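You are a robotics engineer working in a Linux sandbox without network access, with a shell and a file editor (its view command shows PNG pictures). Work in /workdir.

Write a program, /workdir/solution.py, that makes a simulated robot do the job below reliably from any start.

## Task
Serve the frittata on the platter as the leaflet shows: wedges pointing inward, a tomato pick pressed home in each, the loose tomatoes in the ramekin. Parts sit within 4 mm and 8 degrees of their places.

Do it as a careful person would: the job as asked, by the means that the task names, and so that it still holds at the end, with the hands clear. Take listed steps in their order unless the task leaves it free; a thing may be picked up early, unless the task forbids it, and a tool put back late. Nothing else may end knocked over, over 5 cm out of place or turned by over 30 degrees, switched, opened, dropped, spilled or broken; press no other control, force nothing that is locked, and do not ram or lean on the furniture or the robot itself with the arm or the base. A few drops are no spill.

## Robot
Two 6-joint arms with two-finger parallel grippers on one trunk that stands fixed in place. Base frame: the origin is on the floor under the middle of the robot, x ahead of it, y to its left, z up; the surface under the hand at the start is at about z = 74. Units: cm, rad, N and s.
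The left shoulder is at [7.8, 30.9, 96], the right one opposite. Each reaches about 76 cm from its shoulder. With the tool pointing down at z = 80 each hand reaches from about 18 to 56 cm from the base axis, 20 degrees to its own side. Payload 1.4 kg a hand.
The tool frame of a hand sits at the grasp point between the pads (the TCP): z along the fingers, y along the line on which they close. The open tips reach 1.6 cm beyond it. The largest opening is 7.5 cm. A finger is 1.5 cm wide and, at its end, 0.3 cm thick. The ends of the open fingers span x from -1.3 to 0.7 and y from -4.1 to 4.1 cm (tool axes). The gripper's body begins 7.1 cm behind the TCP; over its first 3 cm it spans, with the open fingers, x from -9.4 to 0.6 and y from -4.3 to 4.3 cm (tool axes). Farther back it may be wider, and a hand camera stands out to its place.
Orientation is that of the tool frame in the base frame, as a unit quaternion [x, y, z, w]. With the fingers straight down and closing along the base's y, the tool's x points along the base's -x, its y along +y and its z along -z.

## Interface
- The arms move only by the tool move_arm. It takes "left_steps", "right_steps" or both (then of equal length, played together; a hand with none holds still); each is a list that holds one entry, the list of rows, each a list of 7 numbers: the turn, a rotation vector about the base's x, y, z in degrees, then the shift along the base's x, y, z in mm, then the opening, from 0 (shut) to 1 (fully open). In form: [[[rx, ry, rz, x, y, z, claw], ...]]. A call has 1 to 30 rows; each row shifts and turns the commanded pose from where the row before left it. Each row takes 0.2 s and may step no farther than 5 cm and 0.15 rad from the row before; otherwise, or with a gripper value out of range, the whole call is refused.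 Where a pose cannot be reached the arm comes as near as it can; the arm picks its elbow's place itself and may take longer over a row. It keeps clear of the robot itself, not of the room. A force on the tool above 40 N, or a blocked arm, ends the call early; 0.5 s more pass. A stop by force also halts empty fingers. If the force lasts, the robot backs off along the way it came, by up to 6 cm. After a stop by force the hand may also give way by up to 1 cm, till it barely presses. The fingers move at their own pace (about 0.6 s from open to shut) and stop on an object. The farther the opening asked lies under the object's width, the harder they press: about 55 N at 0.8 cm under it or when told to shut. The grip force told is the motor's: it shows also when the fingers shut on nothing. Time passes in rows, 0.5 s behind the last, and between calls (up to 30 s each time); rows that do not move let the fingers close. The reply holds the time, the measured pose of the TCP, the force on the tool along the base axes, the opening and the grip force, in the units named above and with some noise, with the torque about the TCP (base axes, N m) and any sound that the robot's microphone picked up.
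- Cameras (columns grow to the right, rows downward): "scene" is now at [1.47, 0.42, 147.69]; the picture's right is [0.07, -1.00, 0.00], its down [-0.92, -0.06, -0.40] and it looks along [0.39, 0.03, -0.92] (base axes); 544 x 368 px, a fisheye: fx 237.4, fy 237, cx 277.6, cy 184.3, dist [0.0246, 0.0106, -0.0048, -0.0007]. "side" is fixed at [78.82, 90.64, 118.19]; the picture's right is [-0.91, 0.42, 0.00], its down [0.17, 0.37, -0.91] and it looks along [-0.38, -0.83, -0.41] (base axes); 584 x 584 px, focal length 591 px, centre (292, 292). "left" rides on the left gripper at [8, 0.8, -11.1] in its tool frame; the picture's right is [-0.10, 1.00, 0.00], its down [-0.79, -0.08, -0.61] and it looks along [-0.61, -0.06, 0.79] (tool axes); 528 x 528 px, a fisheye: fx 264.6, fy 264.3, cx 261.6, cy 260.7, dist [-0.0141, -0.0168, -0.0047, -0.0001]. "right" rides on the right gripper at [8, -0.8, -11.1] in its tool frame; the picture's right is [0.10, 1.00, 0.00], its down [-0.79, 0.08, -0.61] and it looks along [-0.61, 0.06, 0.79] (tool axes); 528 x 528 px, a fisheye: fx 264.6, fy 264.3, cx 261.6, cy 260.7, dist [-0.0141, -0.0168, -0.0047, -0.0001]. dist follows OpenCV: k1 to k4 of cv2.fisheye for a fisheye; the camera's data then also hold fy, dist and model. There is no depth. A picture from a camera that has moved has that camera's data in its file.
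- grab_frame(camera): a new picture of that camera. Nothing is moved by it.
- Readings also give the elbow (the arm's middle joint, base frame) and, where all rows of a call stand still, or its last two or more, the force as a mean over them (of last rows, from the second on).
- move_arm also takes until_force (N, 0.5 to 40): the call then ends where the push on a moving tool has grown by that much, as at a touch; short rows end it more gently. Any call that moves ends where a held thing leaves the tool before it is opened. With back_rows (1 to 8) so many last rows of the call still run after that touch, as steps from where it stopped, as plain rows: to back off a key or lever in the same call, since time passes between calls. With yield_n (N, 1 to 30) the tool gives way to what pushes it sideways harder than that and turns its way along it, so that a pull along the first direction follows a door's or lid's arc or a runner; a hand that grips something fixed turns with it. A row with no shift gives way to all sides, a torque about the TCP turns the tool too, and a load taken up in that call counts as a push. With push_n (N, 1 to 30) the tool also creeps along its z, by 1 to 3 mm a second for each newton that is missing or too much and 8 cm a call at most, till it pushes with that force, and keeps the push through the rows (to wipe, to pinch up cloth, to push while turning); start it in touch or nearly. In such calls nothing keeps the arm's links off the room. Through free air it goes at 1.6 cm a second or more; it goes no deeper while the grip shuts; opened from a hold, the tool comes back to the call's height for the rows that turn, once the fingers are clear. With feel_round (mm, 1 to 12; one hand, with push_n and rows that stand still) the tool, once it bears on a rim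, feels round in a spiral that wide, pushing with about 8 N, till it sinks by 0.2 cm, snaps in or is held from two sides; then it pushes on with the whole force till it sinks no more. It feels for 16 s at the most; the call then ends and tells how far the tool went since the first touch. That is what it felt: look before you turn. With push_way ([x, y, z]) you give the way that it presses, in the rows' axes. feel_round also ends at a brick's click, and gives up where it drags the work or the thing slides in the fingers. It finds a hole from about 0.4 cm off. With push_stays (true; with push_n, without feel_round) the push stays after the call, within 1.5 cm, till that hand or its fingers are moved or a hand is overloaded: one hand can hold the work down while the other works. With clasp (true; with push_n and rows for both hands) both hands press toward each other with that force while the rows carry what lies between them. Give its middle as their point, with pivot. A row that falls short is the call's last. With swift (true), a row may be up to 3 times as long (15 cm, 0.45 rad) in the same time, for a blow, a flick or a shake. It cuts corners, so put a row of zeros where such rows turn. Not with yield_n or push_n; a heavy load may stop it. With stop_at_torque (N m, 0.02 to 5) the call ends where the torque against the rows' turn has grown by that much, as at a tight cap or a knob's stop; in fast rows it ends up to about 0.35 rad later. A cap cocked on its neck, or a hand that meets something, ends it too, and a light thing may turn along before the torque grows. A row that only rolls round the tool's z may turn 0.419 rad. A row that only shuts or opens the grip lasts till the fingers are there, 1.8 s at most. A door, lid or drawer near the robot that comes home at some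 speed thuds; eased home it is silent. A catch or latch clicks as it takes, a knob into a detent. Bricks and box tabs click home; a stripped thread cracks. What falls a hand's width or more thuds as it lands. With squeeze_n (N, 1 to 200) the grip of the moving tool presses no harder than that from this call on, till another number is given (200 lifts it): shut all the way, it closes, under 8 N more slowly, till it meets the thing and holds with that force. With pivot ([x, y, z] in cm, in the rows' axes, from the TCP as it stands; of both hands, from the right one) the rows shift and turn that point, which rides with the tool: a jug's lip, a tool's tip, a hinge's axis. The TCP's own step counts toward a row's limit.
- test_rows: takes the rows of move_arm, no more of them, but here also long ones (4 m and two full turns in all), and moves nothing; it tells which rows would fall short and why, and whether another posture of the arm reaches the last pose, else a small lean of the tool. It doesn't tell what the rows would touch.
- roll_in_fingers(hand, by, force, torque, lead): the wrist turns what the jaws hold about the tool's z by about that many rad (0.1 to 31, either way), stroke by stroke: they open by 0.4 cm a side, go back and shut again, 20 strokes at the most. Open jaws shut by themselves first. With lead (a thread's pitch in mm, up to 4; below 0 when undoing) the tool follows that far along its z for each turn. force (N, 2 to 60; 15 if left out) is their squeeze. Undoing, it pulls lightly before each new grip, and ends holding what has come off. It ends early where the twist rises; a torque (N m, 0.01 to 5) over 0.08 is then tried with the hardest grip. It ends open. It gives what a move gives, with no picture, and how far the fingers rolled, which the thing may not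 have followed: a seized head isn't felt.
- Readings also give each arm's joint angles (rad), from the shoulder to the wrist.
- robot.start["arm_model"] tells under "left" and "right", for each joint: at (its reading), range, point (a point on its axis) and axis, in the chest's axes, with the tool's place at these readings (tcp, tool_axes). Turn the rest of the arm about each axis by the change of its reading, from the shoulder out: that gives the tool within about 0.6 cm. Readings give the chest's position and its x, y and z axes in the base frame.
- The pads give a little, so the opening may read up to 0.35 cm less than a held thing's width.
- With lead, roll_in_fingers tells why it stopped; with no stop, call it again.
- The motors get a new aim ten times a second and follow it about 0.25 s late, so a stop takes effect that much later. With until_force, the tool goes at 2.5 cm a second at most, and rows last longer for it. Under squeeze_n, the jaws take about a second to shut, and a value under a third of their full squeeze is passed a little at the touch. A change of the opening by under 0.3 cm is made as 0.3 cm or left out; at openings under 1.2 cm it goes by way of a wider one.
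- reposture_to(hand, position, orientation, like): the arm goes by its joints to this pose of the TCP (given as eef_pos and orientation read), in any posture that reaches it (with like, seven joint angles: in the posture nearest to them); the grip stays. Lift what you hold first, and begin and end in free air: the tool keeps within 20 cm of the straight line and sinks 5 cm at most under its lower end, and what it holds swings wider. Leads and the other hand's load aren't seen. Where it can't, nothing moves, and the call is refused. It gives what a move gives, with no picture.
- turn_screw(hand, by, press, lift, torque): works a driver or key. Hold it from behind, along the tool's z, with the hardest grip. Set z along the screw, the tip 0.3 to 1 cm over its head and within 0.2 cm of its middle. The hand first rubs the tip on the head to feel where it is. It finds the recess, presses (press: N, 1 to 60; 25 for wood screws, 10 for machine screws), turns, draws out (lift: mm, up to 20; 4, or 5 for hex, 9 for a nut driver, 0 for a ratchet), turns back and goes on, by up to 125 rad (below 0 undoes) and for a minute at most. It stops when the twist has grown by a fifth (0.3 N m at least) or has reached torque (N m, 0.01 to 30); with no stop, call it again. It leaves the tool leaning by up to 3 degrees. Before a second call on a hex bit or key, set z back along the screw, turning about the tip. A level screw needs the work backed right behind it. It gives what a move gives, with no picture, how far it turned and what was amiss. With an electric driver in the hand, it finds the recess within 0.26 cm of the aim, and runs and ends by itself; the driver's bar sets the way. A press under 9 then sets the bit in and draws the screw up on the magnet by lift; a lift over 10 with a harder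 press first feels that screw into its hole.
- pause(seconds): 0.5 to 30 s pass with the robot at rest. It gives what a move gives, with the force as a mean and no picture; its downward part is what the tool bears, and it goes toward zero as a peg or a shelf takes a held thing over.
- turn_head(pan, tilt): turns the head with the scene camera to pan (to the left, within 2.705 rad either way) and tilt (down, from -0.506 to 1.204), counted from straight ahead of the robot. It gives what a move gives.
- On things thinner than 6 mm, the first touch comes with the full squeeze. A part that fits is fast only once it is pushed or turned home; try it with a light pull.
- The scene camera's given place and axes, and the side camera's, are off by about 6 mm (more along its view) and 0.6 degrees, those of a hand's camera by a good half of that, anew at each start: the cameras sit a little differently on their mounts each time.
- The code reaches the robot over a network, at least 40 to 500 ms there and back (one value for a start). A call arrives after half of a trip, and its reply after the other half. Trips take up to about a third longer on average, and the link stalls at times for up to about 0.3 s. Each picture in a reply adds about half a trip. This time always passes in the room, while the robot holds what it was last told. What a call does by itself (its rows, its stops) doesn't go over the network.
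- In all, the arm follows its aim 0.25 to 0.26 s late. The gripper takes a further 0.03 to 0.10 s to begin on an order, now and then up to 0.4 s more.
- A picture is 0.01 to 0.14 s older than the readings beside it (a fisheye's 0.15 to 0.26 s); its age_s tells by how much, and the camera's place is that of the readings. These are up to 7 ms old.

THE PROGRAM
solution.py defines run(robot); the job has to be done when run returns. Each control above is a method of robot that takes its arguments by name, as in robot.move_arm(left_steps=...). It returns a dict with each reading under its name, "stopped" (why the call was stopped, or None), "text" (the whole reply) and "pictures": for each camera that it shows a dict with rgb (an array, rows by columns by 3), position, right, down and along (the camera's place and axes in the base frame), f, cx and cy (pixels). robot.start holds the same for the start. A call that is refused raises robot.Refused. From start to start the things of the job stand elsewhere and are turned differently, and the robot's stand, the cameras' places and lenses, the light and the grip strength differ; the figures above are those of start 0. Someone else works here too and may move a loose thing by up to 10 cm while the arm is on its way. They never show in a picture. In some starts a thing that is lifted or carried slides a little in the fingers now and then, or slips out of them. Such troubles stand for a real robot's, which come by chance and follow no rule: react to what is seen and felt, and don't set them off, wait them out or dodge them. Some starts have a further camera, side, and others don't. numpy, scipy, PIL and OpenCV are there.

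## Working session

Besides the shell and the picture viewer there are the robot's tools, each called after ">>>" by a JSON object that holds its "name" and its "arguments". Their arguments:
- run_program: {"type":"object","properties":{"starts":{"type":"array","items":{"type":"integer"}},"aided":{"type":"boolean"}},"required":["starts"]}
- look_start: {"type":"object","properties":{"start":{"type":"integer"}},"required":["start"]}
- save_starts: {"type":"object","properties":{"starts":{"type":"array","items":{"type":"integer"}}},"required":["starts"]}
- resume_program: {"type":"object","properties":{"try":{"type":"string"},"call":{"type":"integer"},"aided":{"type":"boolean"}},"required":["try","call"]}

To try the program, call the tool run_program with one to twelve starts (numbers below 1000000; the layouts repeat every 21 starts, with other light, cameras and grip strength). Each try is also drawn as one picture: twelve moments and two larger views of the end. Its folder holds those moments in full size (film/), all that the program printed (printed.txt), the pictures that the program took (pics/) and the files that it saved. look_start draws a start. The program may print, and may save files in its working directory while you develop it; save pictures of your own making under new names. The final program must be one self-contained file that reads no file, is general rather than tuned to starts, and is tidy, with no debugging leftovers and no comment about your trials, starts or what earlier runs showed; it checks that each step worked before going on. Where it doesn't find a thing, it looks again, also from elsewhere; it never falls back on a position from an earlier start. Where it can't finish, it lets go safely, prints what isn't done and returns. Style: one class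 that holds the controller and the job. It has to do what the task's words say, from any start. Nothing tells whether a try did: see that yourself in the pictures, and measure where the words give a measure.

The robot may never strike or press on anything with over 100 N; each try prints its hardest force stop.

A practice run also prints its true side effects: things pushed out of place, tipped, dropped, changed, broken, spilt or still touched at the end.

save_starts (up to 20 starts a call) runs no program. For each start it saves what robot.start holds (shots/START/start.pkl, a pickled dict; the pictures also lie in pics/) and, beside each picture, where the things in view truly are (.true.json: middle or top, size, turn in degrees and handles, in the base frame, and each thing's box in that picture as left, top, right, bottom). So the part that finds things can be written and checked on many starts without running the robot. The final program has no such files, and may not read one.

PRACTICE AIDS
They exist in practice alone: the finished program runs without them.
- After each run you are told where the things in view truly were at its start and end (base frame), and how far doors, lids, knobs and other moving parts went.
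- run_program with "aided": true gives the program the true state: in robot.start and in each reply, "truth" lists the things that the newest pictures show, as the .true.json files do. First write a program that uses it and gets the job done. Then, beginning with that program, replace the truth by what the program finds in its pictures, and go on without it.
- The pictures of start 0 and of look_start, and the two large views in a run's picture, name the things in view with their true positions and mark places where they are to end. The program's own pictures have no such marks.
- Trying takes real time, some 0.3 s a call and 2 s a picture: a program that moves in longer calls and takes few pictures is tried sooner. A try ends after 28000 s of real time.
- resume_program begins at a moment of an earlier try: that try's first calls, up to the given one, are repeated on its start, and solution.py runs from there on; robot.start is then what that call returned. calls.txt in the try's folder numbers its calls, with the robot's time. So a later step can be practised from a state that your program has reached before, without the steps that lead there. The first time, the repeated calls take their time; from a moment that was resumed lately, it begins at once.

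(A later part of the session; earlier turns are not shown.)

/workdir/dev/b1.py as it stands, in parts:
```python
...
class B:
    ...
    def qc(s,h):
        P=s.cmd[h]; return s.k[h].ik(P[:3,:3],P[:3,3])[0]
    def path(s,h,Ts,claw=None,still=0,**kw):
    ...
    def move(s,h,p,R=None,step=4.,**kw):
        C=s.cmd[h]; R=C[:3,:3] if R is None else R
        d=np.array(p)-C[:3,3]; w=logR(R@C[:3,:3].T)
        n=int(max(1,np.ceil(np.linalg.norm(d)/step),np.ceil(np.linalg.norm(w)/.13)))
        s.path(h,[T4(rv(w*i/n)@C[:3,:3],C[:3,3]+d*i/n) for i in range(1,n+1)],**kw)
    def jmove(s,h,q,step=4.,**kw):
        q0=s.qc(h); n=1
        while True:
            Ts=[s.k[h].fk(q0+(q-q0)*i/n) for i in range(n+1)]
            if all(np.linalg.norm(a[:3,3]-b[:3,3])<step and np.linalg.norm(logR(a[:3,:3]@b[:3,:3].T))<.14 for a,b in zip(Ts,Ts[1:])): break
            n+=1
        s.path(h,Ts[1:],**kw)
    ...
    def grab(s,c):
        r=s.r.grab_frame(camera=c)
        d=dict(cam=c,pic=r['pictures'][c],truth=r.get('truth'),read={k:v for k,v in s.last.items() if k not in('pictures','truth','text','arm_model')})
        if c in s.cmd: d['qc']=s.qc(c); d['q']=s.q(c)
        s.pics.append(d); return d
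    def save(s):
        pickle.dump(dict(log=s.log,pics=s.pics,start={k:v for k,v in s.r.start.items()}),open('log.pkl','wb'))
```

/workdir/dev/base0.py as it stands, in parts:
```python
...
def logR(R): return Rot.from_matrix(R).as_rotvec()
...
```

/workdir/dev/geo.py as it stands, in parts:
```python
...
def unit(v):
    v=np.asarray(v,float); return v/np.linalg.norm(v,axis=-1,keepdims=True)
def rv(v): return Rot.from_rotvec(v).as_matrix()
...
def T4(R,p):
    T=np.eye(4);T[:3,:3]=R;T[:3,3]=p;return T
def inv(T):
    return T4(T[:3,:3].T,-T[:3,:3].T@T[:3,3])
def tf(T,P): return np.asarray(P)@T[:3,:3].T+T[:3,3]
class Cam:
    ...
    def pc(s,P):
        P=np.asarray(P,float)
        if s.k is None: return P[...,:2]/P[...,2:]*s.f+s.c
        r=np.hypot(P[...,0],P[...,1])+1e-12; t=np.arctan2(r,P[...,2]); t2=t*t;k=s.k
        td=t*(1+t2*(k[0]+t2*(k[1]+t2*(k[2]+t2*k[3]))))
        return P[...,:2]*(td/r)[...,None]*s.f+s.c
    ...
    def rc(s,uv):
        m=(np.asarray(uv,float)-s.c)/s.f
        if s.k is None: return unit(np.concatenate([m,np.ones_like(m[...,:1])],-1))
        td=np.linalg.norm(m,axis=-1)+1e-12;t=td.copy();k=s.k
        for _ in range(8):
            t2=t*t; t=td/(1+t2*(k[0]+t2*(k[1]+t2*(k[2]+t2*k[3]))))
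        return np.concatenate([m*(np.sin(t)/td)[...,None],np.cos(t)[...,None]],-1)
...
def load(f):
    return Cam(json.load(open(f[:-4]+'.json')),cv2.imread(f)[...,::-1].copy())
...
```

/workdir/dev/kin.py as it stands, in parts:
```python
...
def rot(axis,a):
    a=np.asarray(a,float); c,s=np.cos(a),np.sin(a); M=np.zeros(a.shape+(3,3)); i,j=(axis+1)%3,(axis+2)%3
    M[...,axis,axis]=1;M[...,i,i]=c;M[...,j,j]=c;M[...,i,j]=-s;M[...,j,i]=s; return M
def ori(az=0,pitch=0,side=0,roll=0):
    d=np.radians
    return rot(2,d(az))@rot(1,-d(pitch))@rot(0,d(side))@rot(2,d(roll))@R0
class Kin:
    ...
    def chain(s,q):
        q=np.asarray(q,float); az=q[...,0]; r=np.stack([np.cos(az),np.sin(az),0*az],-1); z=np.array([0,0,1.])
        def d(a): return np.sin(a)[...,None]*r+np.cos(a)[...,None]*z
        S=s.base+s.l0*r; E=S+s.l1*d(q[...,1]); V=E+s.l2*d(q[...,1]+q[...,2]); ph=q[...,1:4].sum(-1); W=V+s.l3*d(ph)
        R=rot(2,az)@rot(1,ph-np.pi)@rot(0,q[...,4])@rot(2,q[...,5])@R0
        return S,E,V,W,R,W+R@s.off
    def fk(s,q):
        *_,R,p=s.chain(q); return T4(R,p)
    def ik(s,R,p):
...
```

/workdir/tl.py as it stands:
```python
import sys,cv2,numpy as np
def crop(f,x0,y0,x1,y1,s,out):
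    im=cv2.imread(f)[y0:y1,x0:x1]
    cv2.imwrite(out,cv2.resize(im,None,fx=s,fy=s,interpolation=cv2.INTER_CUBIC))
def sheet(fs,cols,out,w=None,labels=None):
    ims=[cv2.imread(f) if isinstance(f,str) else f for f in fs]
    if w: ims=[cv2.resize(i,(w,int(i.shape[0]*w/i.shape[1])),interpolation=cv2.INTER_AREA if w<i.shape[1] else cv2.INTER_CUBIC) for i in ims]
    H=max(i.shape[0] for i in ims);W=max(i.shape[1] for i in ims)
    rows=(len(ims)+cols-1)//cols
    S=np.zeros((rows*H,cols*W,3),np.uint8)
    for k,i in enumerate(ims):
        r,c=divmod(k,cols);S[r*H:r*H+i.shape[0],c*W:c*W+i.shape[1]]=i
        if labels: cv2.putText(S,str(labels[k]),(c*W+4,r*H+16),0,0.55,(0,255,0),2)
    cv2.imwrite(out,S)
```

```bash
cd /workdir; cat > dev/truecam.py <<'E'
from kin import *
from scipy.optimize import least_squares
a=np.linspace(0,2*np.pi,72,endpoint=False); CIR=np.c_[np.cos(a),np.sin(a),0*a]
_i=np.arange(300)+.5; _z=1-2*_i/300; SPH=np.c_[np.sqrt(1-_z**2)*np.cos(_i*2.39996),np.sqrt(1-_z**2)*np.sin(_i*2.39996),_z]
def shape(t,m):
    n=t['name']
    if 'platter' in n: P=np.r_[CIR*m[0]+[0,0,.8],CIR*m[1]+[0,0,-.8]]
    elif 'ramekin' in n: P=np.r_[CIR*m[2]+[0,0,1.7],CIR*m[3]+[0,0,-1.7]]
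    elif 'salad tomato' in n: P=SPH*m[4]
    elif 'wedge' in n and t['tilt']==0:
        Q=np.array([[-4.4,m[5]],[-4.4,-m[5]],[m[6],m[7]],[m[6],-m[7]],[4.4,0],[(3*4.4+m[6])/4,m[7]/2],[(3*4.4+m[6])/4,-m[7]/2]])
        P=np.r_[np.c_[Q,np.full(7,1.3)],np.c_[Q,np.full(7,-1.3)]]@rot(2,np.radians(t['yaw'])).T
    else: return None
    return P+t['centre']
M0=np.array([14.7,14,4.3,3.3,1.2,.2,4.0,2.55])
def boxres(cam,T,th,m):
    out=[]
    for t in th:
        P=shape(t,m); uv=cam.pc(tf(inv(T),P)); out.append(np.r_[uv.min(0),uv.max(0)]-t['box'])
    return np.array(out)
def usable(cam,things):
    return [t for t in things if 'box' in t and shape(t,M0) is not None and np.abs(np.array(t['box'])-262).max()<260]
def truecam(cam,things,m=M0):
    th=usable(cam,things); T0=cam.T.copy()
    r=least_squares(lambda x:boxres(cam,T0@T4(rv(x[:3]),x[3:6]),th,m).ravel(),np.zeros(6),loss='soft_l1',f_scale=.7)
    J=r.jac; cov=np.linalg.pinv(J.T@J)*.4**2
    return T0@T4(rv(r.x[:3]),r.x[3:6]),np.sqrt(np.mean(r.fun**2)),np.sqrt(np.diag(cov)),th
E
cat > dev/t1.py <<'E'
from truecam import *
np.set_printoptions(precision=2,suppress=True,linewidth=200)
D=pickle.load(open('../runs/005_start0/log.pkl','rb'))
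m=M0.copy()
for it in range(3):
    S=[]
    for d in D['pics'][::3]:
        c=Cam(d['pic']); T,e,sd,th=truecam(c,d['truth'],m); S.append((c,T,th))
    r=least_squares(lambda m:np.concatenate([boxres(c,T,th,m).ravel() for c,T,th in S]),m,loss='soft_l1',f_scale=.7); m=r.x; print(m,np.sqrt(np.mean(r.fun**2)))
c,T,th=S[0]
for t,e in zip(th,boxres(c,T,th,m)): print(t['name'],t['box'],e)
E
cd dev; python3 t1.py
```

```text
[14.7  14.    4.3   3.3   1.2   0.2   4.    2.55] nan
[14.7  14.    4.3   3.3   1.2   0.2   4.    2.55] nan
[14.7  14.    4.3   3.3   1.2   0.2   4.    2.55] nan
numpy/_core/fromnumeric.py:3860: RuntimeWarning: Mean of empty slice.
  return _methods._mean(a, axis=axis, dtype=dtype,
numpy/_core/_methods.py:144: RuntimeWarning: invalid value encountered in scalar divide
  ret = ret.dtype.type(ret / rcount)
```

```bash
cd /workdir/dev; python3 -c "
from truecam import *
D=pickle.load(open('../runs/005_start0/log.pkl','rb'))
d=D['pics'][0]; print(d['truth'][0],d['truth'][-1],len(d['truth']),list(d['pic']))
print(D['start']['truth'][0])
"; ls ../runs/005_start0/pics | head -12
```

```text
{'name': 'serving platter', 'centre': [56.5, 1.0, 74.8], 'size': [29.4, 29.4, 1.6], 'yaw': -90.0, 'tilt': 0, 'foot_top_z': [74.0, 75.6]} {'name': 'tomato pick', 'centre': [45.3, -43.2, 75.2], 'size': [2.7, 2.7, 7.6], 'yaw': 87.0, 'tilt': 105, 'foot_top_z': [73.0, 77.5]} 16 ['position', 'right', 'down', 'along', 'f', 'cx', 'cy', 'fy', 'dist', 'model', 'age_s', 'rgb']
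{'name': 'serving platter', 'centre': [56.5, 1.0, 74.8], 'size': [29.4, 29.4, 1.6], 'yaw': -90.0, 'tilt': 0, 'foot_top_z': [74.0, 75.6]}
000_left.json
000_left.png
000_right.json
000_right.png
000_scene.json
000_scene.png
000_side.json
000_side.png
004_right.json
004_right.png
006_right.json
006_right.png
```

```bash
cd /workdir; python3 -c "
from tl import *
import glob
fs=sorted(glob.glob('runs/005_start0/pics/*_right.png'))[1:]
sheet(fs[:12],4,'v/a.png',w=400,labels=[f[-13:-10] for f in fs])
crop('runs/003_start0/pics/031_left.png',200,80,330,270,6,'v/b.png')
"
```

```text
(no output)
```

View /workdir/v/a.png

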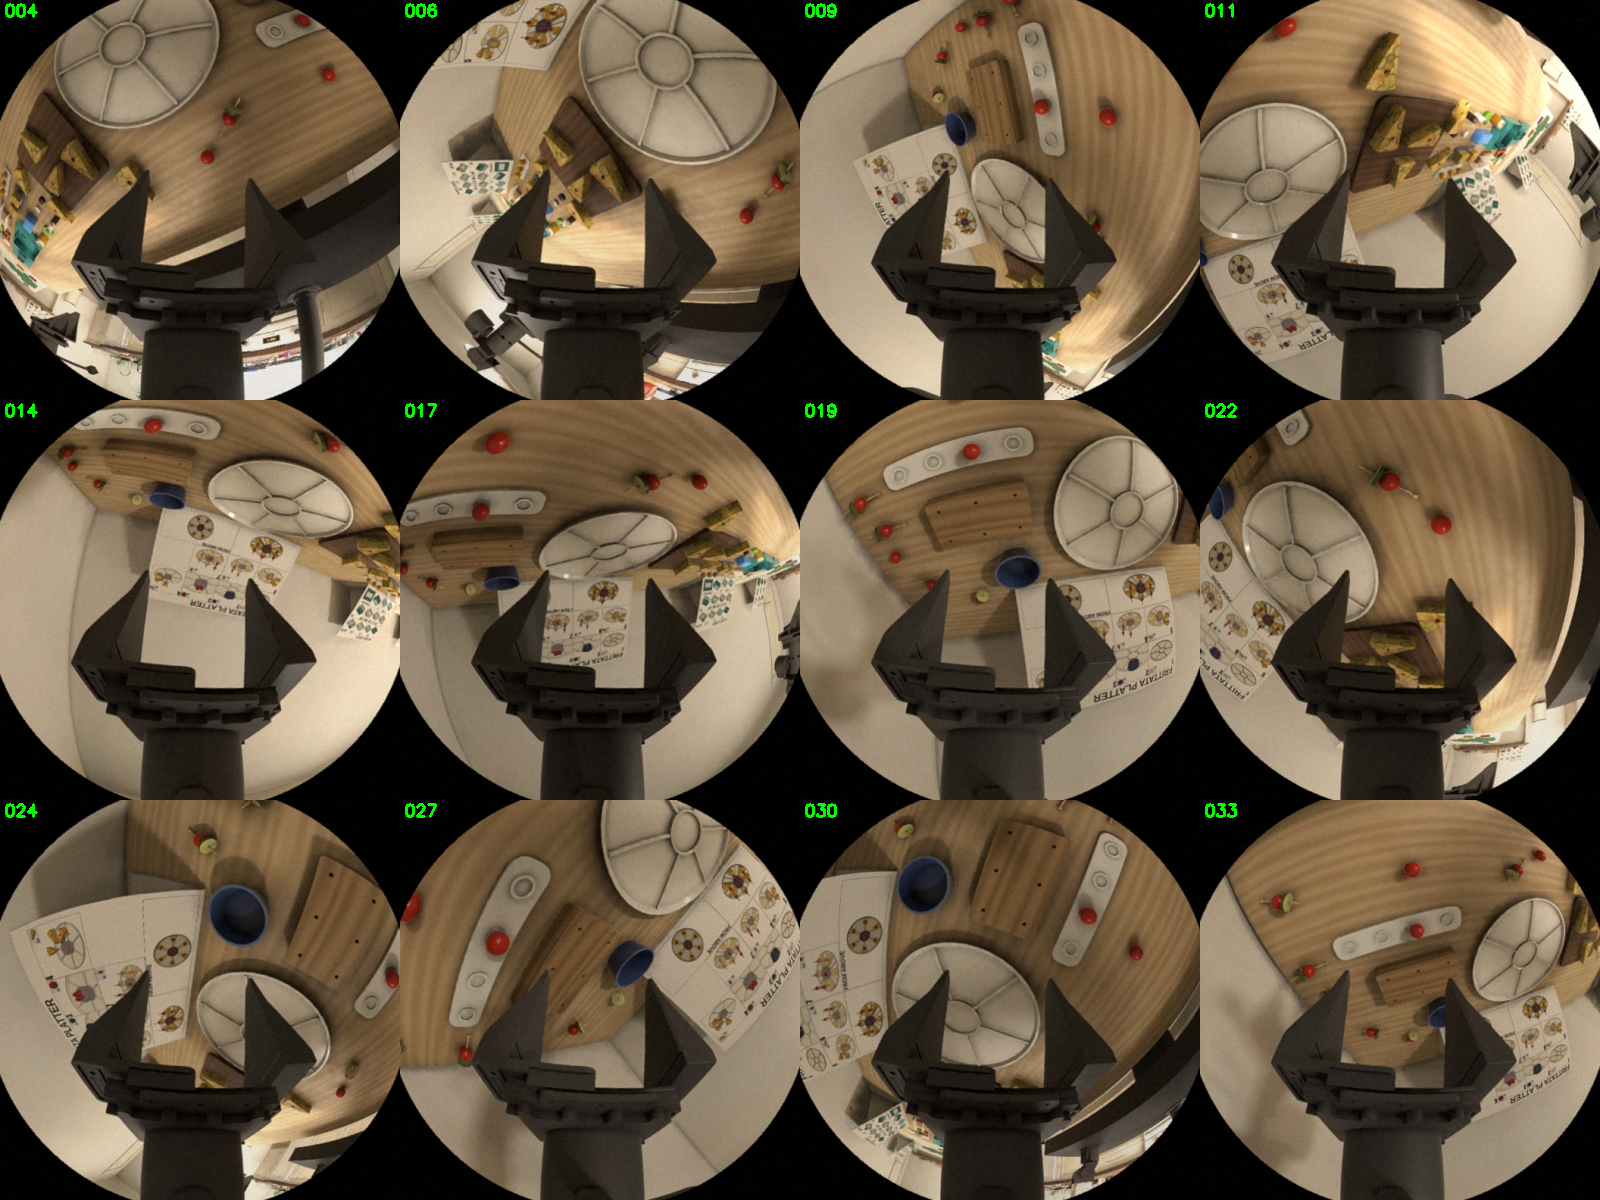

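View /workdir/v/b.png

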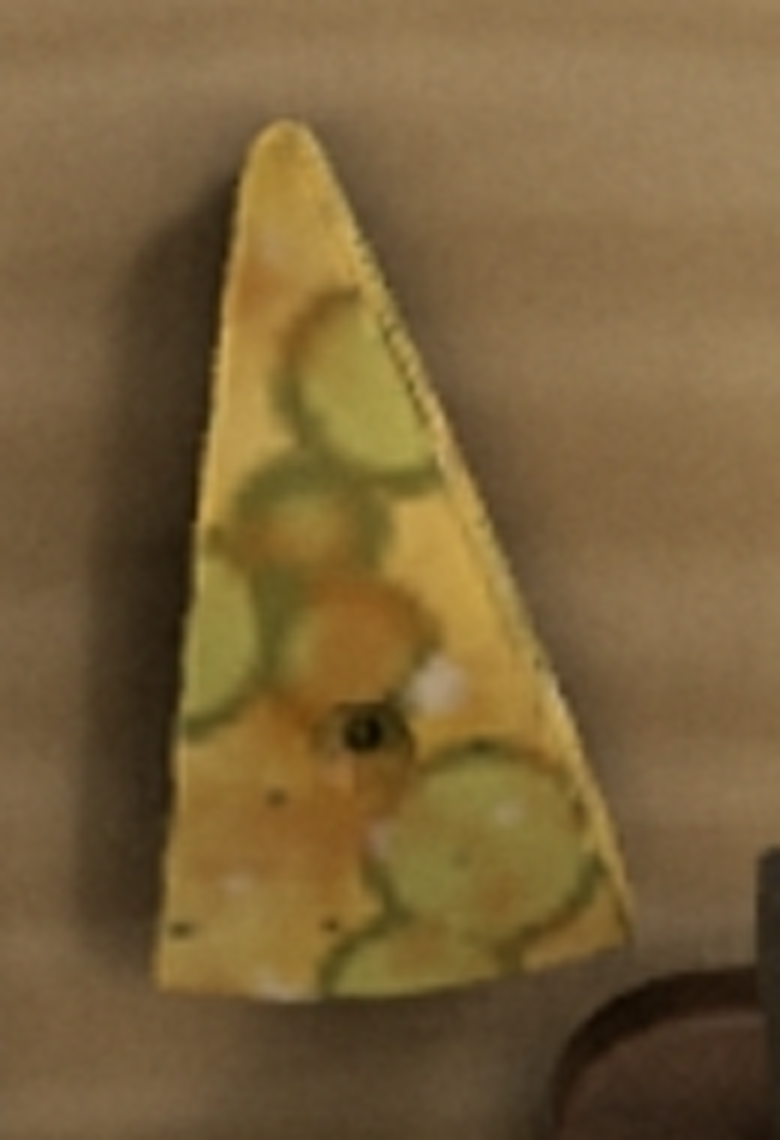

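```bash
cd /workdir; python3 -c "
from tl import *
ims=[]
for f in ['runs/003_start0/pics/029_left.png','shots/7/pics/000_left.png','shots/9/pics/000_right.png']:
    im=cv2.imread(f)[40:400]; L=np.log(cv2.GaussianBlur(im.astype(np.float32),(0,0),.8)+4)
    y=(L[...,2]+L[...,1])/2-L[...,0]; r=L[...,2]-L[...,1]
    def g(a,lo,hi): return cv2.applyColorMap(np.clip((a-lo)/(hi-lo)*255,0,255).astype(np.uint8),cv2.COLORMAP_TURBO)
    ims+=[im,g(y,-.2,1.5),g(r,-.3,.9)]
sheet(ims,3,'v/a.png')
"
```

```text
(no output)
```

View /workdir/v/a.png

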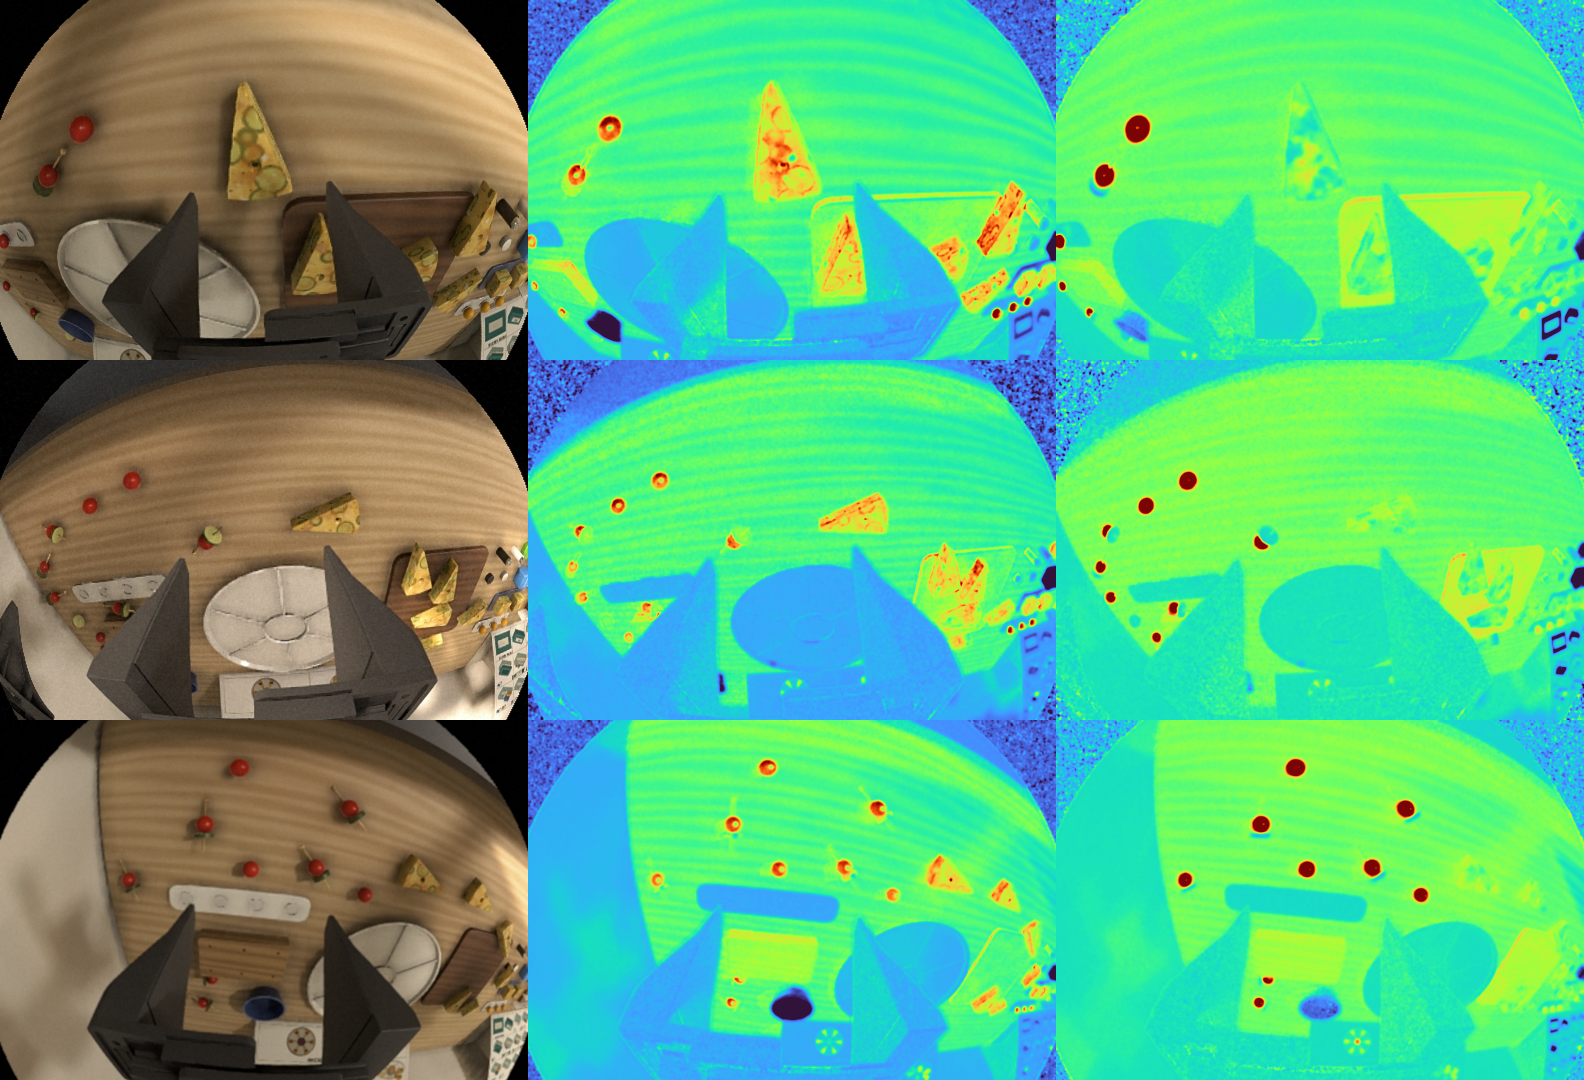

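```bash
cd /workdir/dev; cat > vis0.py <<'E'
from kin import *
from scipy.optimize import least_squares
def feats(rgb):
    f=rgb.astype(np.float32); L=np.log(cv2.GaussianBlur(f,(0,0),.7)+4)
    return dict(rgb=f,y=(L[...,0]+L[...,1])/2-L[...,2],r=L[...,0]-L[...,1],v=L.mean(-1))
def samp(img,uv):
    uv=(np.asarray(uv)-.5).astype(np.float32); sh=uv.shape[:-1]; u=uv.reshape(-1,sh[-1],2) if len(sh)>1 else uv[None]
    return cv2.remap(img,u[...,0],u[...,1],cv2.INTER_LINEAR,borderMode=cv2.BORDER_REPLICATE).reshape(sh+img.shape[2:])
def peak(resp,s):
    i=np.clip(resp.argmax(1),1,len(s)-2); n=np.arange(len(i)); a,b,c=resp[n,i-1],resp[n,i],resp[n,i+1]
    d=np.clip((a-c)/(2*np.minimum(a-2*b+c,-1e-9)),-1,1); return s[i]+d*(s[1]-s[0]),b
def edges(F,feat,uv,nrm,sig):
    s=np.arange(-2.5*sig-2,2.5*sig+2.01,.5); P=uv[:,None]+s[None,:,None]*nrm[:,None]
    tg=nrm[:,::-1]*[1,-1]
    def prof(im): return (samp(im,P)+samp(im,P+tg[:,None])+samp(im,P-tg[:,None]))/3
    g=prof(feat); resp=np.zeros_like(g); resp[:,3:-3]=g[:,:-6]-g[:,6:]
    o,st=peak(resp*np.exp(-.5*(s/(sig*1.5))**2),s)
    c=prof(F['rgb']); m=np.zeros_like(g); m[:,2:-2]=np.linalg.norm(c[:,:-4]-c[:,4:],axis=-1)
    o2,_=peak(m*np.exp(-.5*((s-o[:,None])/1.5)**2),s)
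    return o2,st
def balls(cam,F):
    m=((F['r']>.85)&(F['rgb'][...,0]>35)).astype(np.uint8)
    n,lab,st,ce=cv2.connectedComponentsWithStats(m); out=[]
    for i in range(1,n):
        if st[i,4]<12: continue
        c=ce[i]+.5; rad=np.sqrt(st[i,4]/np.pi); d=cam.rc(c); ang=rad/cam.f[0]
        a=np.linspace(0,2*np.pi,40,endpoint=False)
        for sig in (3,1.5,1):
            e1=unit(np.cross(d,[0,1,0.1])); e2=np.cross(d,e1); o=np.cos(a)[:,None]*e1+np.sin(a)[:,None]*e2
            uv=cam.pc(d+np.tan(ang)*o); nr=unit(cam.pc(d+np.tan(ang*1.05)*o)-uv)
            off,s=edges(F,F['r'],uv,nr,sig); rays=cam.rc(uv+off[:,None]*nr); w=(s>.15)*1.+1e-3
            for it in range(4):
                x=np.linalg.lstsq(rays*w[:,None],w,rcond=None)[0]; d=unit(x); ang=np.arccos(min(1-1e-6,1/np.linalg.norm(x)))
                e=(np.arccos(np.clip(rays@d,-1,1))-ang)*cam.f[0]; w=(s>.15)/(1+(e/.5)**2)+1e-3
        out.append((d,ang,np.mean(w>.4)))
    return out
def handmask(pics):
    V=np.array([p['rgb'].mean(-1) for p in pics]); m=np.percentile(V,70,axis=0)<np.percentile(V[:,450:500,240:280],97)+12
    return cv2.dilate(cv2.morphologyEx(m.astype(np.uint8),cv2.MORPH_OPEN,np.ones((3,3))),np.ones((9,9))).astype(np.float32)
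A=np.linspace(0,2*np.pi,160,endpoint=False); CI=np.c_[np.cos(A),np.sin(A),0*A]
def rim(cam,T,c,m=(14.7,1.5,13.9)):
    P=c+CI*m[0]+[0,0,m[1]]; Q=c+CI*m[2]; Ti=inv(T); uv=cam.pc(tf(Ti,P)); t=np.roll(uv,-1,0)-np.roll(uv,1,0); n=unit(t[:,::-1]*[1,-1])
    n*=np.sign(np.sum(n*(cam.pc(tf(Ti,P+CI*.1))-uv),1))[:,None]
    u2=cam.pc(tf(Ti,Q)); low=np.sum((u2-uv)*n,1)>0
    return np.where(low[:,None],Q,P),np.where(low[:,None],u2,uv),n,low
def truecam(cam,F,truth,mask,dbg=None):
    c=np.array([t['centre'] for t in truth if 'platter' in t['name']][0])-[0,0,.8]
    toms=np.array([t['centre'] for t in truth if 'salad tomato' in t['name']])
    B=[b for b in balls(cam,F) if b[2]>.7]; T=cam.T.copy()
    Y=cv2.GaussianBlur(F['y'],(0,0),2); best=(-1e9,T)
    for a in np.radians(np.arange(-6,6.1,.6)):
        for b in np.radians(np.arange(-6,6.1,.6)):
            T1=cam.T@T4(rv([a,b,0]),[0,0,0]); P,uv,n,_=rim(cam,T1,c)
            ok=(samp(mask,uv)<.5)&(np.abs(uv-264).max(1)<258)
            sc=np.sum(np.clip(samp(Y,uv+5*n)-samp(Y,uv-5*n),-.3,.3)*ok)
            if sc>best[0]: best=(sc,T1)
    T=best[1]
    for sig in (8,6,4,3,2,1.5,1,1):
        P,uv,n,low=rim(cam,T,c); off,st=edges(F,-F['y'],uv,n,sig)
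        ok=(samp(mask,uv)<.5)&(np.abs(uv-264).max(1)<258)&(st>.12)&(np.linalg.norm(uv-cam.c,axis=1)<275)
        if sig<2: ok&=~low
        tg=uv+off[:,None]*n; pairs=[]
        for d,ang,_ in B:
            pc=tf(inv(T),toms); e=np.linalg.norm(unit(pc)-d,axis=1); k=e.argmin()
            if e[k]<.02+sig*.008 and abs(np.linalg.norm(pc[k])*np.sin(ang)/1.2-1)<.15: pairs.append((toms[k],cam.pc(d),np.linalg.norm(pc[k]),ang))
        def res(x):
            Ti=inv(T@T4(rv(x[:3]),x[3:])); r=[np.sum((cam.pc(tf(Ti,P[ok]))-tg[ok])*n[ok],1)]
            r+=[(cam.pc(tf(Ti,p[0]))-p[1])*2 for p in pairs]
            D=inv(cam.T)@inv(Ti); r+=[logR(D[:3,:3])/.1,D[:3,3]/2]
            return np.concatenate(r)
        r=least_squares(res,np.zeros(6),loss='cauchy',f_scale=sig*.6); T=T@T4(rv(r.x[:3]),r.x[3:])
    e=r.fun[:ok.sum()]
    if dbg is not None:
        for p in tg[ok]: cv2.circle(dbg,tuple(np.int32((p-.5)*16)),12,(0,255,0),-1,cv2.LINE_AA,4)
    return dict(T=T,n=int(np.sum(np.abs(e)<1)),rms=np.median(np.abs(e)) if len(e) else 9,nt=len(pairs),te=np.abs(r.fun[ok.sum():-6]).max()/2 if pairs else 0,info=r.jac.T@r.jac,P=P[ok][np.abs(e)<1],tg=tg[ok][np.abs(e)<1],nrm=n[ok][np.abs(e)<1],pairs=pairs)
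E
cat > t1.py <<'E'
from vis0 import *
import sys
np.set_printoptions(precision=2,suppress=True,linewidth=200)
for run in sys.argv[1:]:
    D=pickle.load(open('../runs/%s/log.pkl'%run,'rb')); out=[]
    for h in ('right','left'):
        ps=[d for d in D['pics'] if d['cam']==h]; mask=handmask([d['pic'] for d in ps])
        for i,d in enumerate(ps):
            c=Cam(d['pic']); r=truecam(c,feats(c.rgb),D['start']['truth'],mask); T=r['T']
            r.update(h=h,q=d['q'],qc=d['qc'],pic={k:v for k,v in d['pic'].items() if k!='rgb'},read=d['read']); out.append(r)
            if i<14: print(h,i,r['n'],round(r['rms'],2),r['nt'],round(r['te'],2),T[:3,3]-c.T[:3,3],np.degrees(logR(T[:3,:3]@c.T[:3,:3].T)),np.degrees(d['q']).round(0),np.array([p[2]*np.sin(p[3]) for p in r['pairs']]))
    pickle.dump((out,{k:v for k,v in D['start'].items()}),open('cal_%s.pkl'%run,'wb'))
E
time python3 t1.py 005_start0; python3 t1.py 005_start2 >/dev/null
```

```text
right 0 97 0.05 3 0.21 [-0.64  0.46  0.01] [ 0.76 -1.67 -0.31] [48. 31. 60. 86. -0. 89.] [1.13 1.12 1.13]
right 1 99 0.05 1 0.04 [-0.68  0.6   0.28] [ 0.05 -1.74  0.37] [43. 31. 76. 34.  4. 82.] [1.14]
right 2 67 0.12 3 1.18 [-0.74  0.28 -0.29] [ 0.99 -2.07  0.59] [ 35.  -6. 121.  32. -29.  43.] [1.12 1.11 1.11]
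right 3 79 0.08 1 0.2 [-0.6  -0.05 -0.5 ] [ 0.78 -2.08 -0.13] [ 37.  36.  65.  46.  25. -34.] [1.13]
right 4 89 0.11 2 1.19 [-0.7   0.55 -0.07] [ 0.82 -1.79  0.25] [ 37.  -8. 119.  21. -29. -13.] [1.12 1.12]
right 5 61 0.27 4 1.05 [-0.58  0.12 -0.15] [ 0.57 -2.39  0.09] [ 20.  -2. 121.  23.  13.  -8.] [1.13 1.14 1.12 1.13]
right 6 128 0.06 2 0.65 [-0.72  0.33 -0.24] [ 0.35 -2.46  0.05] [  8.  41.  44.  83.  -2. -24.] [1.14 1.12]
right 7 96 0.06 1 0.99 [-0.67  0.35 -0.43] [ 1.1  -1.24 -0.07] [ 52.  42.  59.  72. -11.   9.] [1.15]
right 8 101 0.07 2 0.61 [-0.5   0.09  0.27] [ 0.09 -1.64 -0.04] [13. 41. 59. 46.  3. 80.] [1.12 1.11]
right 9 54 0.07 1 0.01 [-0.87  0.26  0.11] [-0.25 -2.3   0.17] [  5.  19. 110.  14.   5. -63.] [1.14]
right 10 107 0.06 2 0.41 [-0.53  0.09  0.13] [ 0.75 -1.99 -0.32] [23. 43. 50. 80. -6. 80.] [1.15 1.13]
right 11 103 0.07 3 0.68 [-0.64  0.31 -0.14] [-0.4  -2.39  0.02] [ -4.  14.  86.  73.   9. -16.] [1.11 1.11 1.12]
right 12 66 0.11 1 0.02 [-0.79  0.23 -0.14] [ 0.6  -2.07  0.49] [ 31.  38.  85.  14. -33. -44.] [1.11]
right 13 69 0.08 1 0.43 [-0.43  0.24 -0.42] [ 0.45 -1.73 -0.56] [41. 37. 64. 71. 17. 25.] [1.14]
left 0 10 0.12 4 3.36 [1.48 1.14 0.06] [-3.3   2.32  1.04] [-39.  20.  97.  41. -11.  66.] [1.13 1.1  1.12 1.14]
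left 1 94 0.09 3 0.33 [-0.76 -0.04 -0.25] [-1.95 -1.37  1.07] [-46.   1. 120.  19.  36. -56.] [1.15 1.09 1.11]
left 2 79 0.08 4 1.44 [-0.9   0.16  0.2 ] [-0.91 -0.81  1.22] [-46.   7. 124.  11.  -5. -79.] [1.15 1.12 1.1  1.13]
left 3 133 0.08 4 0.51 [-0.62 -0.44 -0.47] [-1.25 -1.64  1.34] [-37.  47.  33.  91.  11.  10.] [1.12 1.13 1.14 1.11]
left 4 63 0.15 3 0.33 [-0.45 -0.3  -0.32] [-0.92 -1.5   1.69] [-37.  20.  86.  60.   8.   3.] [1.15 1.14 1.1 ]
left 5 73 0.08 0 0 [-0.27  0.23 -0.2 ] [-1.43 -1.82 -0.2 ] [-29.  20. 100.  36.  18. -61.] []
left 6 66 0.06 0 0 [-0.04  0.23 -0.3 ] [-1.63 -1.06  0.84] [ 20.   0. 115.  22. -43.  47.] []
left 7 66 0.07 2 1.68 [-0.54 -0.04 -0.17] [-1.23 -1.56  1.38] [-13.  -1. 124.  26.  -8. -54.] [1.12 1.07]
left 8 120 0.06 3 0.54 [-0.81 -0.04 -0.17] [-1.07 -0.92  1.49] [-41.  44.  49.  62.   0. -55.] [1.14 1.14 1.13]
left 9 122 0.09 4 0.89 [-0.51 -0.13 -0.24] [-1.35 -1.55  1.19] [-39.  46.  40.  82.   2.  77.] [1.13 1.13 1.12 1.13]
left 10 78 0.09 1 0.06 [-1.18 -0.19  0.06] [-0.7  -1.63  1.92] [ -8.  39.  50.  67.   3. -87.] [1.11]
left 11 137 0.08 3 0.33 [-0.48  0.04  0.05] [-0.04 -0.99  1.51] [-21.  10.  86.  73. -31. -69.] [1.14 1.1  1.08]
left 12 117 0.07 1 1.06 [-0.4  -0.21  0.1 ] [-1.25 -1.8   1.45] [-19.  11.  96.  56.   3.  58.] [1.14]
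left 13 140 0.07 4 0.62 [-0.45 -0.1  -0.33] [-0.27 -1.14  1.74] [-24.  57.  23.  90. -23.  -3.] [1.12 1.14 1.14 1.11]
real	0m15.537s
user	0m14.545s
sys	0m0.748s
```

```bash
cd /workdir/dev; cat > t2.py <<'E'
from vis0 import *
import sys
np.set_printoptions(precision=2,suppress=True,linewidth=200)
def gtorque(k,q):
    S,E,V,W,R,p=k.chain(q); az=q[0]; ax=np.array([-np.sin(az),np.cos(az),0]); g=np.array([0,0,-9.81])
    H=W+R@[0.3,0,5.5]; M=[(1.3,(S+E)/2),(1.0,(E+V)/2),(.45,(V+W)/2),(.9,H)]
    def tq(o,a,ms): return sum(np.cross(c-o,m*g)@a for m,c in ms)/100
    sx=rot(2,az)@rot(1,q[1:4].sum()-np.pi)[:,0]
    return np.array([0,tq(S,ax,M),tq(E,ax,M[1:]),tq(V,ax,M[2:]),tq(W,sx,M[3:]),tq(W,-R[:,2],M[3:])])
def go(run,h,terms,show=False):
    out,start=pickle.load(open('cal_%s.pkl'%run,'rb')); k=Kin(start,h)
    fr=[r for r in out if r['h']==h and r['n']>55 and r['rms']<.15 and r['te']<1.5]
    X=[inv(T4(Rot.from_quat(r['read'][h+'_orientation']).as_matrix(),r['read'][h+'_eef_pos']))@Cam(r['pic']).T for r in fr]
    X=T4(Rot.from_matrix([x[:3,:3] for x in X]).mean().as_matrix(),np.mean([x[:3,3] for x in X],0))
    for r in fr:
        r['cam']=Cam(r['pic']); T=r['cam'].T@inv(X); r['q']=k.ik(T[:3,:3],T[:3,3])[0]; r['Tm']=T; r['tau']=gtorque(k,r['q']); r['dir']=np.sign(r['qc']-r['q'])
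    names=dict(off=6,mount=6,grav=6,back=6,gsign=6,base=6,tool=3,tcp=6,scale=6)
    sl={};n=0
    for t in terms: sl[t]=slice(n,n+names[t]); n+=names[t]
    def pose(x,r):
        g=lambda t:x[sl[t]] if t in sl else np.zeros(names[t])
        q=r['q']+g('off')+g('grav')*r['tau']+g('back')*r['dir']+g('gsign')*np.tanh(r['tau']/.03)+g('scale')*r['q']
        T=k.fk(q); b=g('base'); m=g('mount')
        return T4(np.eye(3),k.base)@T4(rv(b[:3]),b[3:]*100)@T4(np.eye(3),-k.base)@T@X@T4(rv(m[:3]),m[3:]*100)
    def res(x):
        o=[]
        for r in fr:
            Ti=inv(pose(x,r)); c=r['cam']
            o.append(np.sum((c.pc(tf(Ti,r['P'][::4]))-r['tg'][::4])*r['nrm'][::4],1))
            o+=[c.pc(tf(Ti,p[0]))-p[1] for p in r['pairs']]
        return np.concatenate(o+[x*10])
    s=least_squares(res,np.zeros(n),loss='soft_l1',f_scale=1,x_scale=.01)
    print(run,h,len(fr),terms,'rms px %.2f'%np.sqrt(np.mean(s.fun**2)))
    if show:
        for t in terms: print('    ',t,s.x[sl[t]]*1000)
    return fr,[pose(s.x,r) for r in fr],k,X
if __name__=='__main__':
  for run in ('005_start0','005_start2'):
    for h in ('right','left'):
        go(run,h,['off','mount'],True)
        go(run,h,['off','mount','grav'],True)
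        go(run,h,['off','mount','grav','back','gsign'],True)
E
time python3 t2.py
```

```text
005_start0 right 32 ['off', 'mount'] rms px 1.24
     off [  3.28  -4.76  17.35 -36.85   2.1   -0.48]
     mount [-5.4   2.45  2.59 -0.53  1.02 -6.22]
005_start0 right 32 ['off', 'mount', 'grav'] rms px 0.97
     off [  1.49 -35.22  35.46 -41.18   5.61  -0.18]
     mount [-0.28 -0.16  0.13 -0.11  0.54 -3.09]
     grav [  0.     1.88  -0.91   2.94  25.82 -58.86]
005_start0 right 32 ['off', 'mount', 'grav', 'back', 'gsign'] rms px 0.73
     off [  2.77 -18.62  16.23 -45.01   5.26  -0.67]
     mount [-2.45 -1.07  0.01  0.15  0.35 -2.6 ]
     grav [ -0.     2.04   0.25   5.04 -10.56  11.45]
     back [-2.19 -1.11 -0.6  -0.19 -3.72 -3.34]
     gsign [ -0.   -18.62  16.23   1.24   1.05  -2.84]
005_start0 left 31 ['off', 'mount'] rms px 1.46
     off [ -0.34   3.55   2.41 -21.67  -0.28  13.37]
     mount [ -2.98   3.8  -14.06   0.57   1.88  -6.23]
005_start0 left 31 ['off', 'mount', 'grav'] rms px 1.06
     off [ -1.31 -52.05  43.54 -35.28   0.57  14.62]
     mount [  1.73   6.53 -13.28  -0.55   0.     0.25]
     grav [  -0.      2.74   -1.91   11.17   34.07 -299.05]
005_start0 left 31 ['off', 'mount', 'grav', 'back', 'gsign'] rms px 0.81
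     off [ -2.26 -21.04  18.29 -33.17   3.07  14.76]
     mount [ -0.09   5.98 -13.9   -0.47   0.7   -0.53]
     grav [ -0.     2.28  -1.4    6.12  18.06 -30.88]
     back [-2.43  0.04 -0.32 -0.13 -2.31 -2.42]
     gsign [ -0.   -21.04  18.29   0.79  -0.34 -10.07]
005_start2 right 31 ['off', 'mount'] rms px 2.29
     off [ -1.27 -24.14  36.43 -66.36  13.74  -7.15]
     mount [-5.72 -1.37  7.78  1.26  2.94 -1.67]
005_start2 right 31 ['off', 'mount', 'grav'] rms px 1.55
     off [  0.15 -91.73  73.26 -68.51  12.99  -6.39]
     mount [ 2.02 -1.93  6.58 -0.16  1.07  6.54]
     grav [  -0.      4.39   -2.23   10.45   50.88 -146.11]
005_start2 right 31 ['off', 'mount', 'grav', 'back', 'gsign'] rms px 1.45
     off [  0.56 -47.33  39.59 -71.12  13.15  -6.01]
     mount [ 0.46 -2.71  5.41  0.36  0.4   6.55]
     grav [  0.     4.6   -2.9    9.6   32.65 -14.21]
     back [-2.25 -0.83 -0.29 -0.32 -1.28  3.7 ]
     gsign [  0.   -47.33  39.59   1.17   1.87  -0.35]
005_start2 left 29 ['off', 'mount'] rms px 1.09
     off [  9.36   2.75   3.42 -13.51 -27.29  -5.13]
     mount [-9.84 -3.23  3.3   4.59  6.51  5.62]
005_start2 left 29 ['off', 'mount', 'grav'] rms px 0.99
     off [  9.03 -24.99  22.6  -21.1  -27.17  -4.7 ]
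     mount [-6.08 -2.65  3.2   4.68  5.86  9.  ]
     grav [  0.     1.51  -0.75   5.62  18.55 -63.82]
005_start2 left 29 ['off', 'mount', 'grav', 'back', 'gsign'] rms px 0.67
     off [  7.96 -10.03   8.44 -10.59 -24.46  -4.09]
     mount [-7.31 -3.24  1.89  5.18  7.2   8.47]
     grav [  0.     1.58  -0.08   3.04   3.48 -26.28]
     back [-2.91 -0.6   0.23 -0.64 -1.41 -1.29]
     gsign [  0.   -10.03   8.44 -10.6    0.95  -1.67]
real	0m19.904s
user	0m26.821s
sys	0m0.148s
```

```bash
cd /workdir; cat > solution.py <<'E'
import sys; sys.path.insert(0,'/workdir/dev')
from b1 import *
HP=np.array([[0,4,1.6],[0,-4,1.6],[-9.4,4.5,-7],[-9.4,-4.5,-7],[10,2,-11],[10,-2,-11],[8,0,-9],[8,0,-13],[1,5,-7],[1,-5,-7],[-9,0,-20]])
def run(robot):
    b=B(robot); b.verbose=False; rng=np.random.default_rng(1)
    h='right'; k=b.k[h]; home=b.qc(h)
    cam=Cam(robot.start['pictures'][h]); X=inv(T4(Rot.from_quat(robot.start[h+'_orientation']).as_matrix(),robot.start[h+'_eef_pos']))@cam.T
    def best(target,n,dirn=None,zmin=79.5):
        out=[]
        for i in range(40000):
            p=np.array(target)+rng.uniform([-15,-15,2],[15,15,18]); az=np.degrees(np.arctan2(p[1]+30,p[0]-6))
            R=ori(az,rng.uniform(-15,75),rng.uniform(-50,50),rng.uniform(-110,110)); q,m,lim=k.ik(R,p)
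            if m<.3 or lim<.1: continue
            T=T4(R,p); P=tf(T,HP)
            if P[:,2].min()<zmin or (P[:,0]-73.5-(P[:,2]-74)*.58).max()>-3 or P[:,1].min()<-43: continue
            c=tf(inv(T@X),target); uv=cam.pc(c)
            if uv[1]>200 or np.linalg.norm(uv-262)>190: continue
            v=unit((T@X)[:3,3]-target)
            out.append((np.linalg.norm(c)+(0 if dirn is None else 15*np.linalg.norm(v-unit(dirn))),q))
        out.sort(key=lambda a:a[0]); print([round(o[0],1) for o in out[:n]]); return [o[1] for o in out[:n]]
    def visit(q):
        T=k.fk(q); C=b.cmd[h]
        b.move(h,C[:3,3]+[-3,0,5]); b.jmove(h,k.ik(T[:3,:3],T[:3,3]+[-3,0,5])[0]); b.move(h,T[:3,3],still=3); b.grab(h)
    for q in best([76.2,-12.5,78.5],3,[-.85,0,.53]): visit(q)
    visit(best([66.4,-20.9,76],1,[-1,0,.7])[0])
    visit(best([56.5,1,74.5],1,[0,0,1])[0])
    visit(best([56.5,1,74.5],1,[-1,-1,.6])[0])
    for d in ([0,0,1],[-.55,-.35,1],[-.85,-.53,.4]): visit(best([36,-4.1,75.2],1,d,78.5)[0])
    b.move(h,[40,-16,100])
    b.jmove(h,k.ik(ori(90,55),np.array([42,-14,104.]))[0],still=3)
    for claw in (1,.66,.33,0,1):
        b.move(h,[42,-14,104],claw=claw,still=5); b.grab(h)
    L='left'
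    for claw,p,az,pit in ((1,[42,0,85],-40,10),(0,[42,0,85],-40,10),(1,[42,-3,88],-80,50)):
        for roll in range(-110,111,44 if claw==0 else 22):
            q,m,lim=b.k[L].ik(ori(az,pit,0,0),np.array(p,float)); q[5]=np.radians(roll)
            T=b.k[L].fk(q)
            if tf(T,HP)[:,2].min()<80: continue
            b.jmove(L,q,claw=claw,still=3); b.grab(h)
            if roll in(-110,-22,66): b.grab('side')
    b.save()
E
```

```text
(no output)
```

>>> {"name": "run_program", "arguments": {"starts": [0], "aided": true}}

```text
start 0: the program ran to its end; ended at 210 s after 115 calls; force stops 0; side effects: none; picture: runs/006_start0/film.png
truly, at the start (base frame, cm): serving platter middle [56.5, 1.0, 74.8], turned -90.0 degrees; salad ramekin middle [66.4, -20.9, 75.7], turned -93.0 degrees; salad tomato middle [32.6, 2.7, 75.2], turned 36.0 degrees; salad tomato middle [58.1, -42.7, 75.2], turned -22.0 degrees; salad tomato middle [44.0, -23.8, 75.8], turned 71.0 degrees; salad tomato middle [34.3, -22.5, 75.2], turned -154.0 degrees; frittata wedge middle [59.6, 46.8, 75.3], turned -39.0 degrees; frittata wedge middle [36.0, 16.8, 75.3], turned 3.0 degrees; frittata wedge middle [47.2, 22.0, 76.5], turned 0.0 degrees; frittata wedge middle [44.1, 40.5, 76.5], turned 3.0 degrees; frittata wedge middle [60.4, 30.0, 76.5], turned 180.0 degrees; frittata wedge middle [50.1, 31.3, 76.5], turned 103.0 degrees; tomato pick middle [36.0, -4.1, 75.2], turned 122.0 degrees; tomato pick middle [74.5, -30.0, 75.2], turned -27.0 degrees; tomato pick middle [31.9, -41.7, 75.2], turned -117.0 degrees; tomato pick middle [45.3, -43.2, 75.2], turned 87.0 degrees
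truly, at the end (base frame, cm): serving platter middle [56.5, 1.0, 74.8], turned -90.0 degrees; salad ramekin middle [66.4, -20.9, 75.7], turned -93.0 degrees; salad tomato middle [32.6, 2.7, 75.2], turned 36.0 degrees; salad tomato middle [58.1, -42.7, 75.2], turned -22.0 degrees; salad tomato middle [44.0, -23.8, 75.8], turned 71.0 degrees; salad tomato middle [34.3, -22.5, 75.2], turned -154.0 degrees; frittata wedge middle [59.6, 46.8, 75.3], turned -39.0 degrees; frittata wedge middle [36.0, 16.8, 75.3], turned 3.0 degrees; frittata wedge middle [47.2, 22.0, 76.5], turned 0.0 degrees; frittata wedge middle [44.1, 40.5, 76.5], turned 3.0 degrees; frittata wedge middle [60.4, 30.0, 76.5], turned 180.0 degrees; frittata wedge middle [50.1, 31.3, 76.5], turned 103.0 degrees; tomato pick middle [36.0, -4.1, 75.2], turned 122.0 degrees; tomato pick middle [74.5, -30.0, 75.2], turned -27.0 degrees; tomato pick middle [31.9, -41.7, 75.2], turned -117.0 degrees; tomato pick middle [45.3, -43.2, 75.2], turned 87.0 degrees
[np.float64(14.2), np.float64(18.0), np.float64(19.1)]
UNREACHABLE [ 28.87 -23.18 104.98] 9.672239556220035 -0.05238431835609969
[np.float64(13.1)]
[np.float64(15.5)]
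[np.float64(18.5)]
[np.float64(10.9)]
[np.float64(15.3)]
[np.float64(14.7)]
```

```bash
cd /workdir; python3 -c "
from tl import *
import pickle
D=pickle.load(open('runs/006_start0/log.pkl','rb'))['pics']
ims=[d['pic']['rgb'][...,::-1].copy() for d in D]
print([(i,d['cam']) for i,d in enumerate(D)])
sheet(ims[:9],3,'v/a.png',labels=list(range(9)))
s=[14,16,18,20,22,24,26,29,38,41,44,47]
sheet([ims[i] for i in s],4,'v/b.png',w=420,labels=s)
"
```

```text
[(0, 'right'), (1, 'right'), (2, 'right'), (3, 'right'), (4, 'right'), (5, 'right'), (6, 'right'), (7, 'right'), (8, 'right'), (9, 'right'), (10, 'right'), (11, 'right'), (12, 'right'), (13, 'right'), (14, 'right'), (15, 'side'), (16, 'right'), (17, 'right'), (18, 'right'), (19, 'right'), (20, 'side'), (21, 'right'), (22, 'right'), (23, 'right'), (24, 'right'), (25, 'side'), (26, 'right'), (27, 'right'), (28, 'right'), (29, 'side'), (30, 'right'), (31, 'right'), (32, 'side'), (33, 'right'), (34, 'right'), (35, 'side'), (36, 'right'), (37, 'right'), (38, 'side'), (39, 'right'), (40, 'right'), (41, 'right'), (42, 'right'), (43, 'side'), (44, 'right'), (45, 'right'), (46, 'right'), (47, 'right'), (48, 'side'), (49, 'right'), (50, 'right')]
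```

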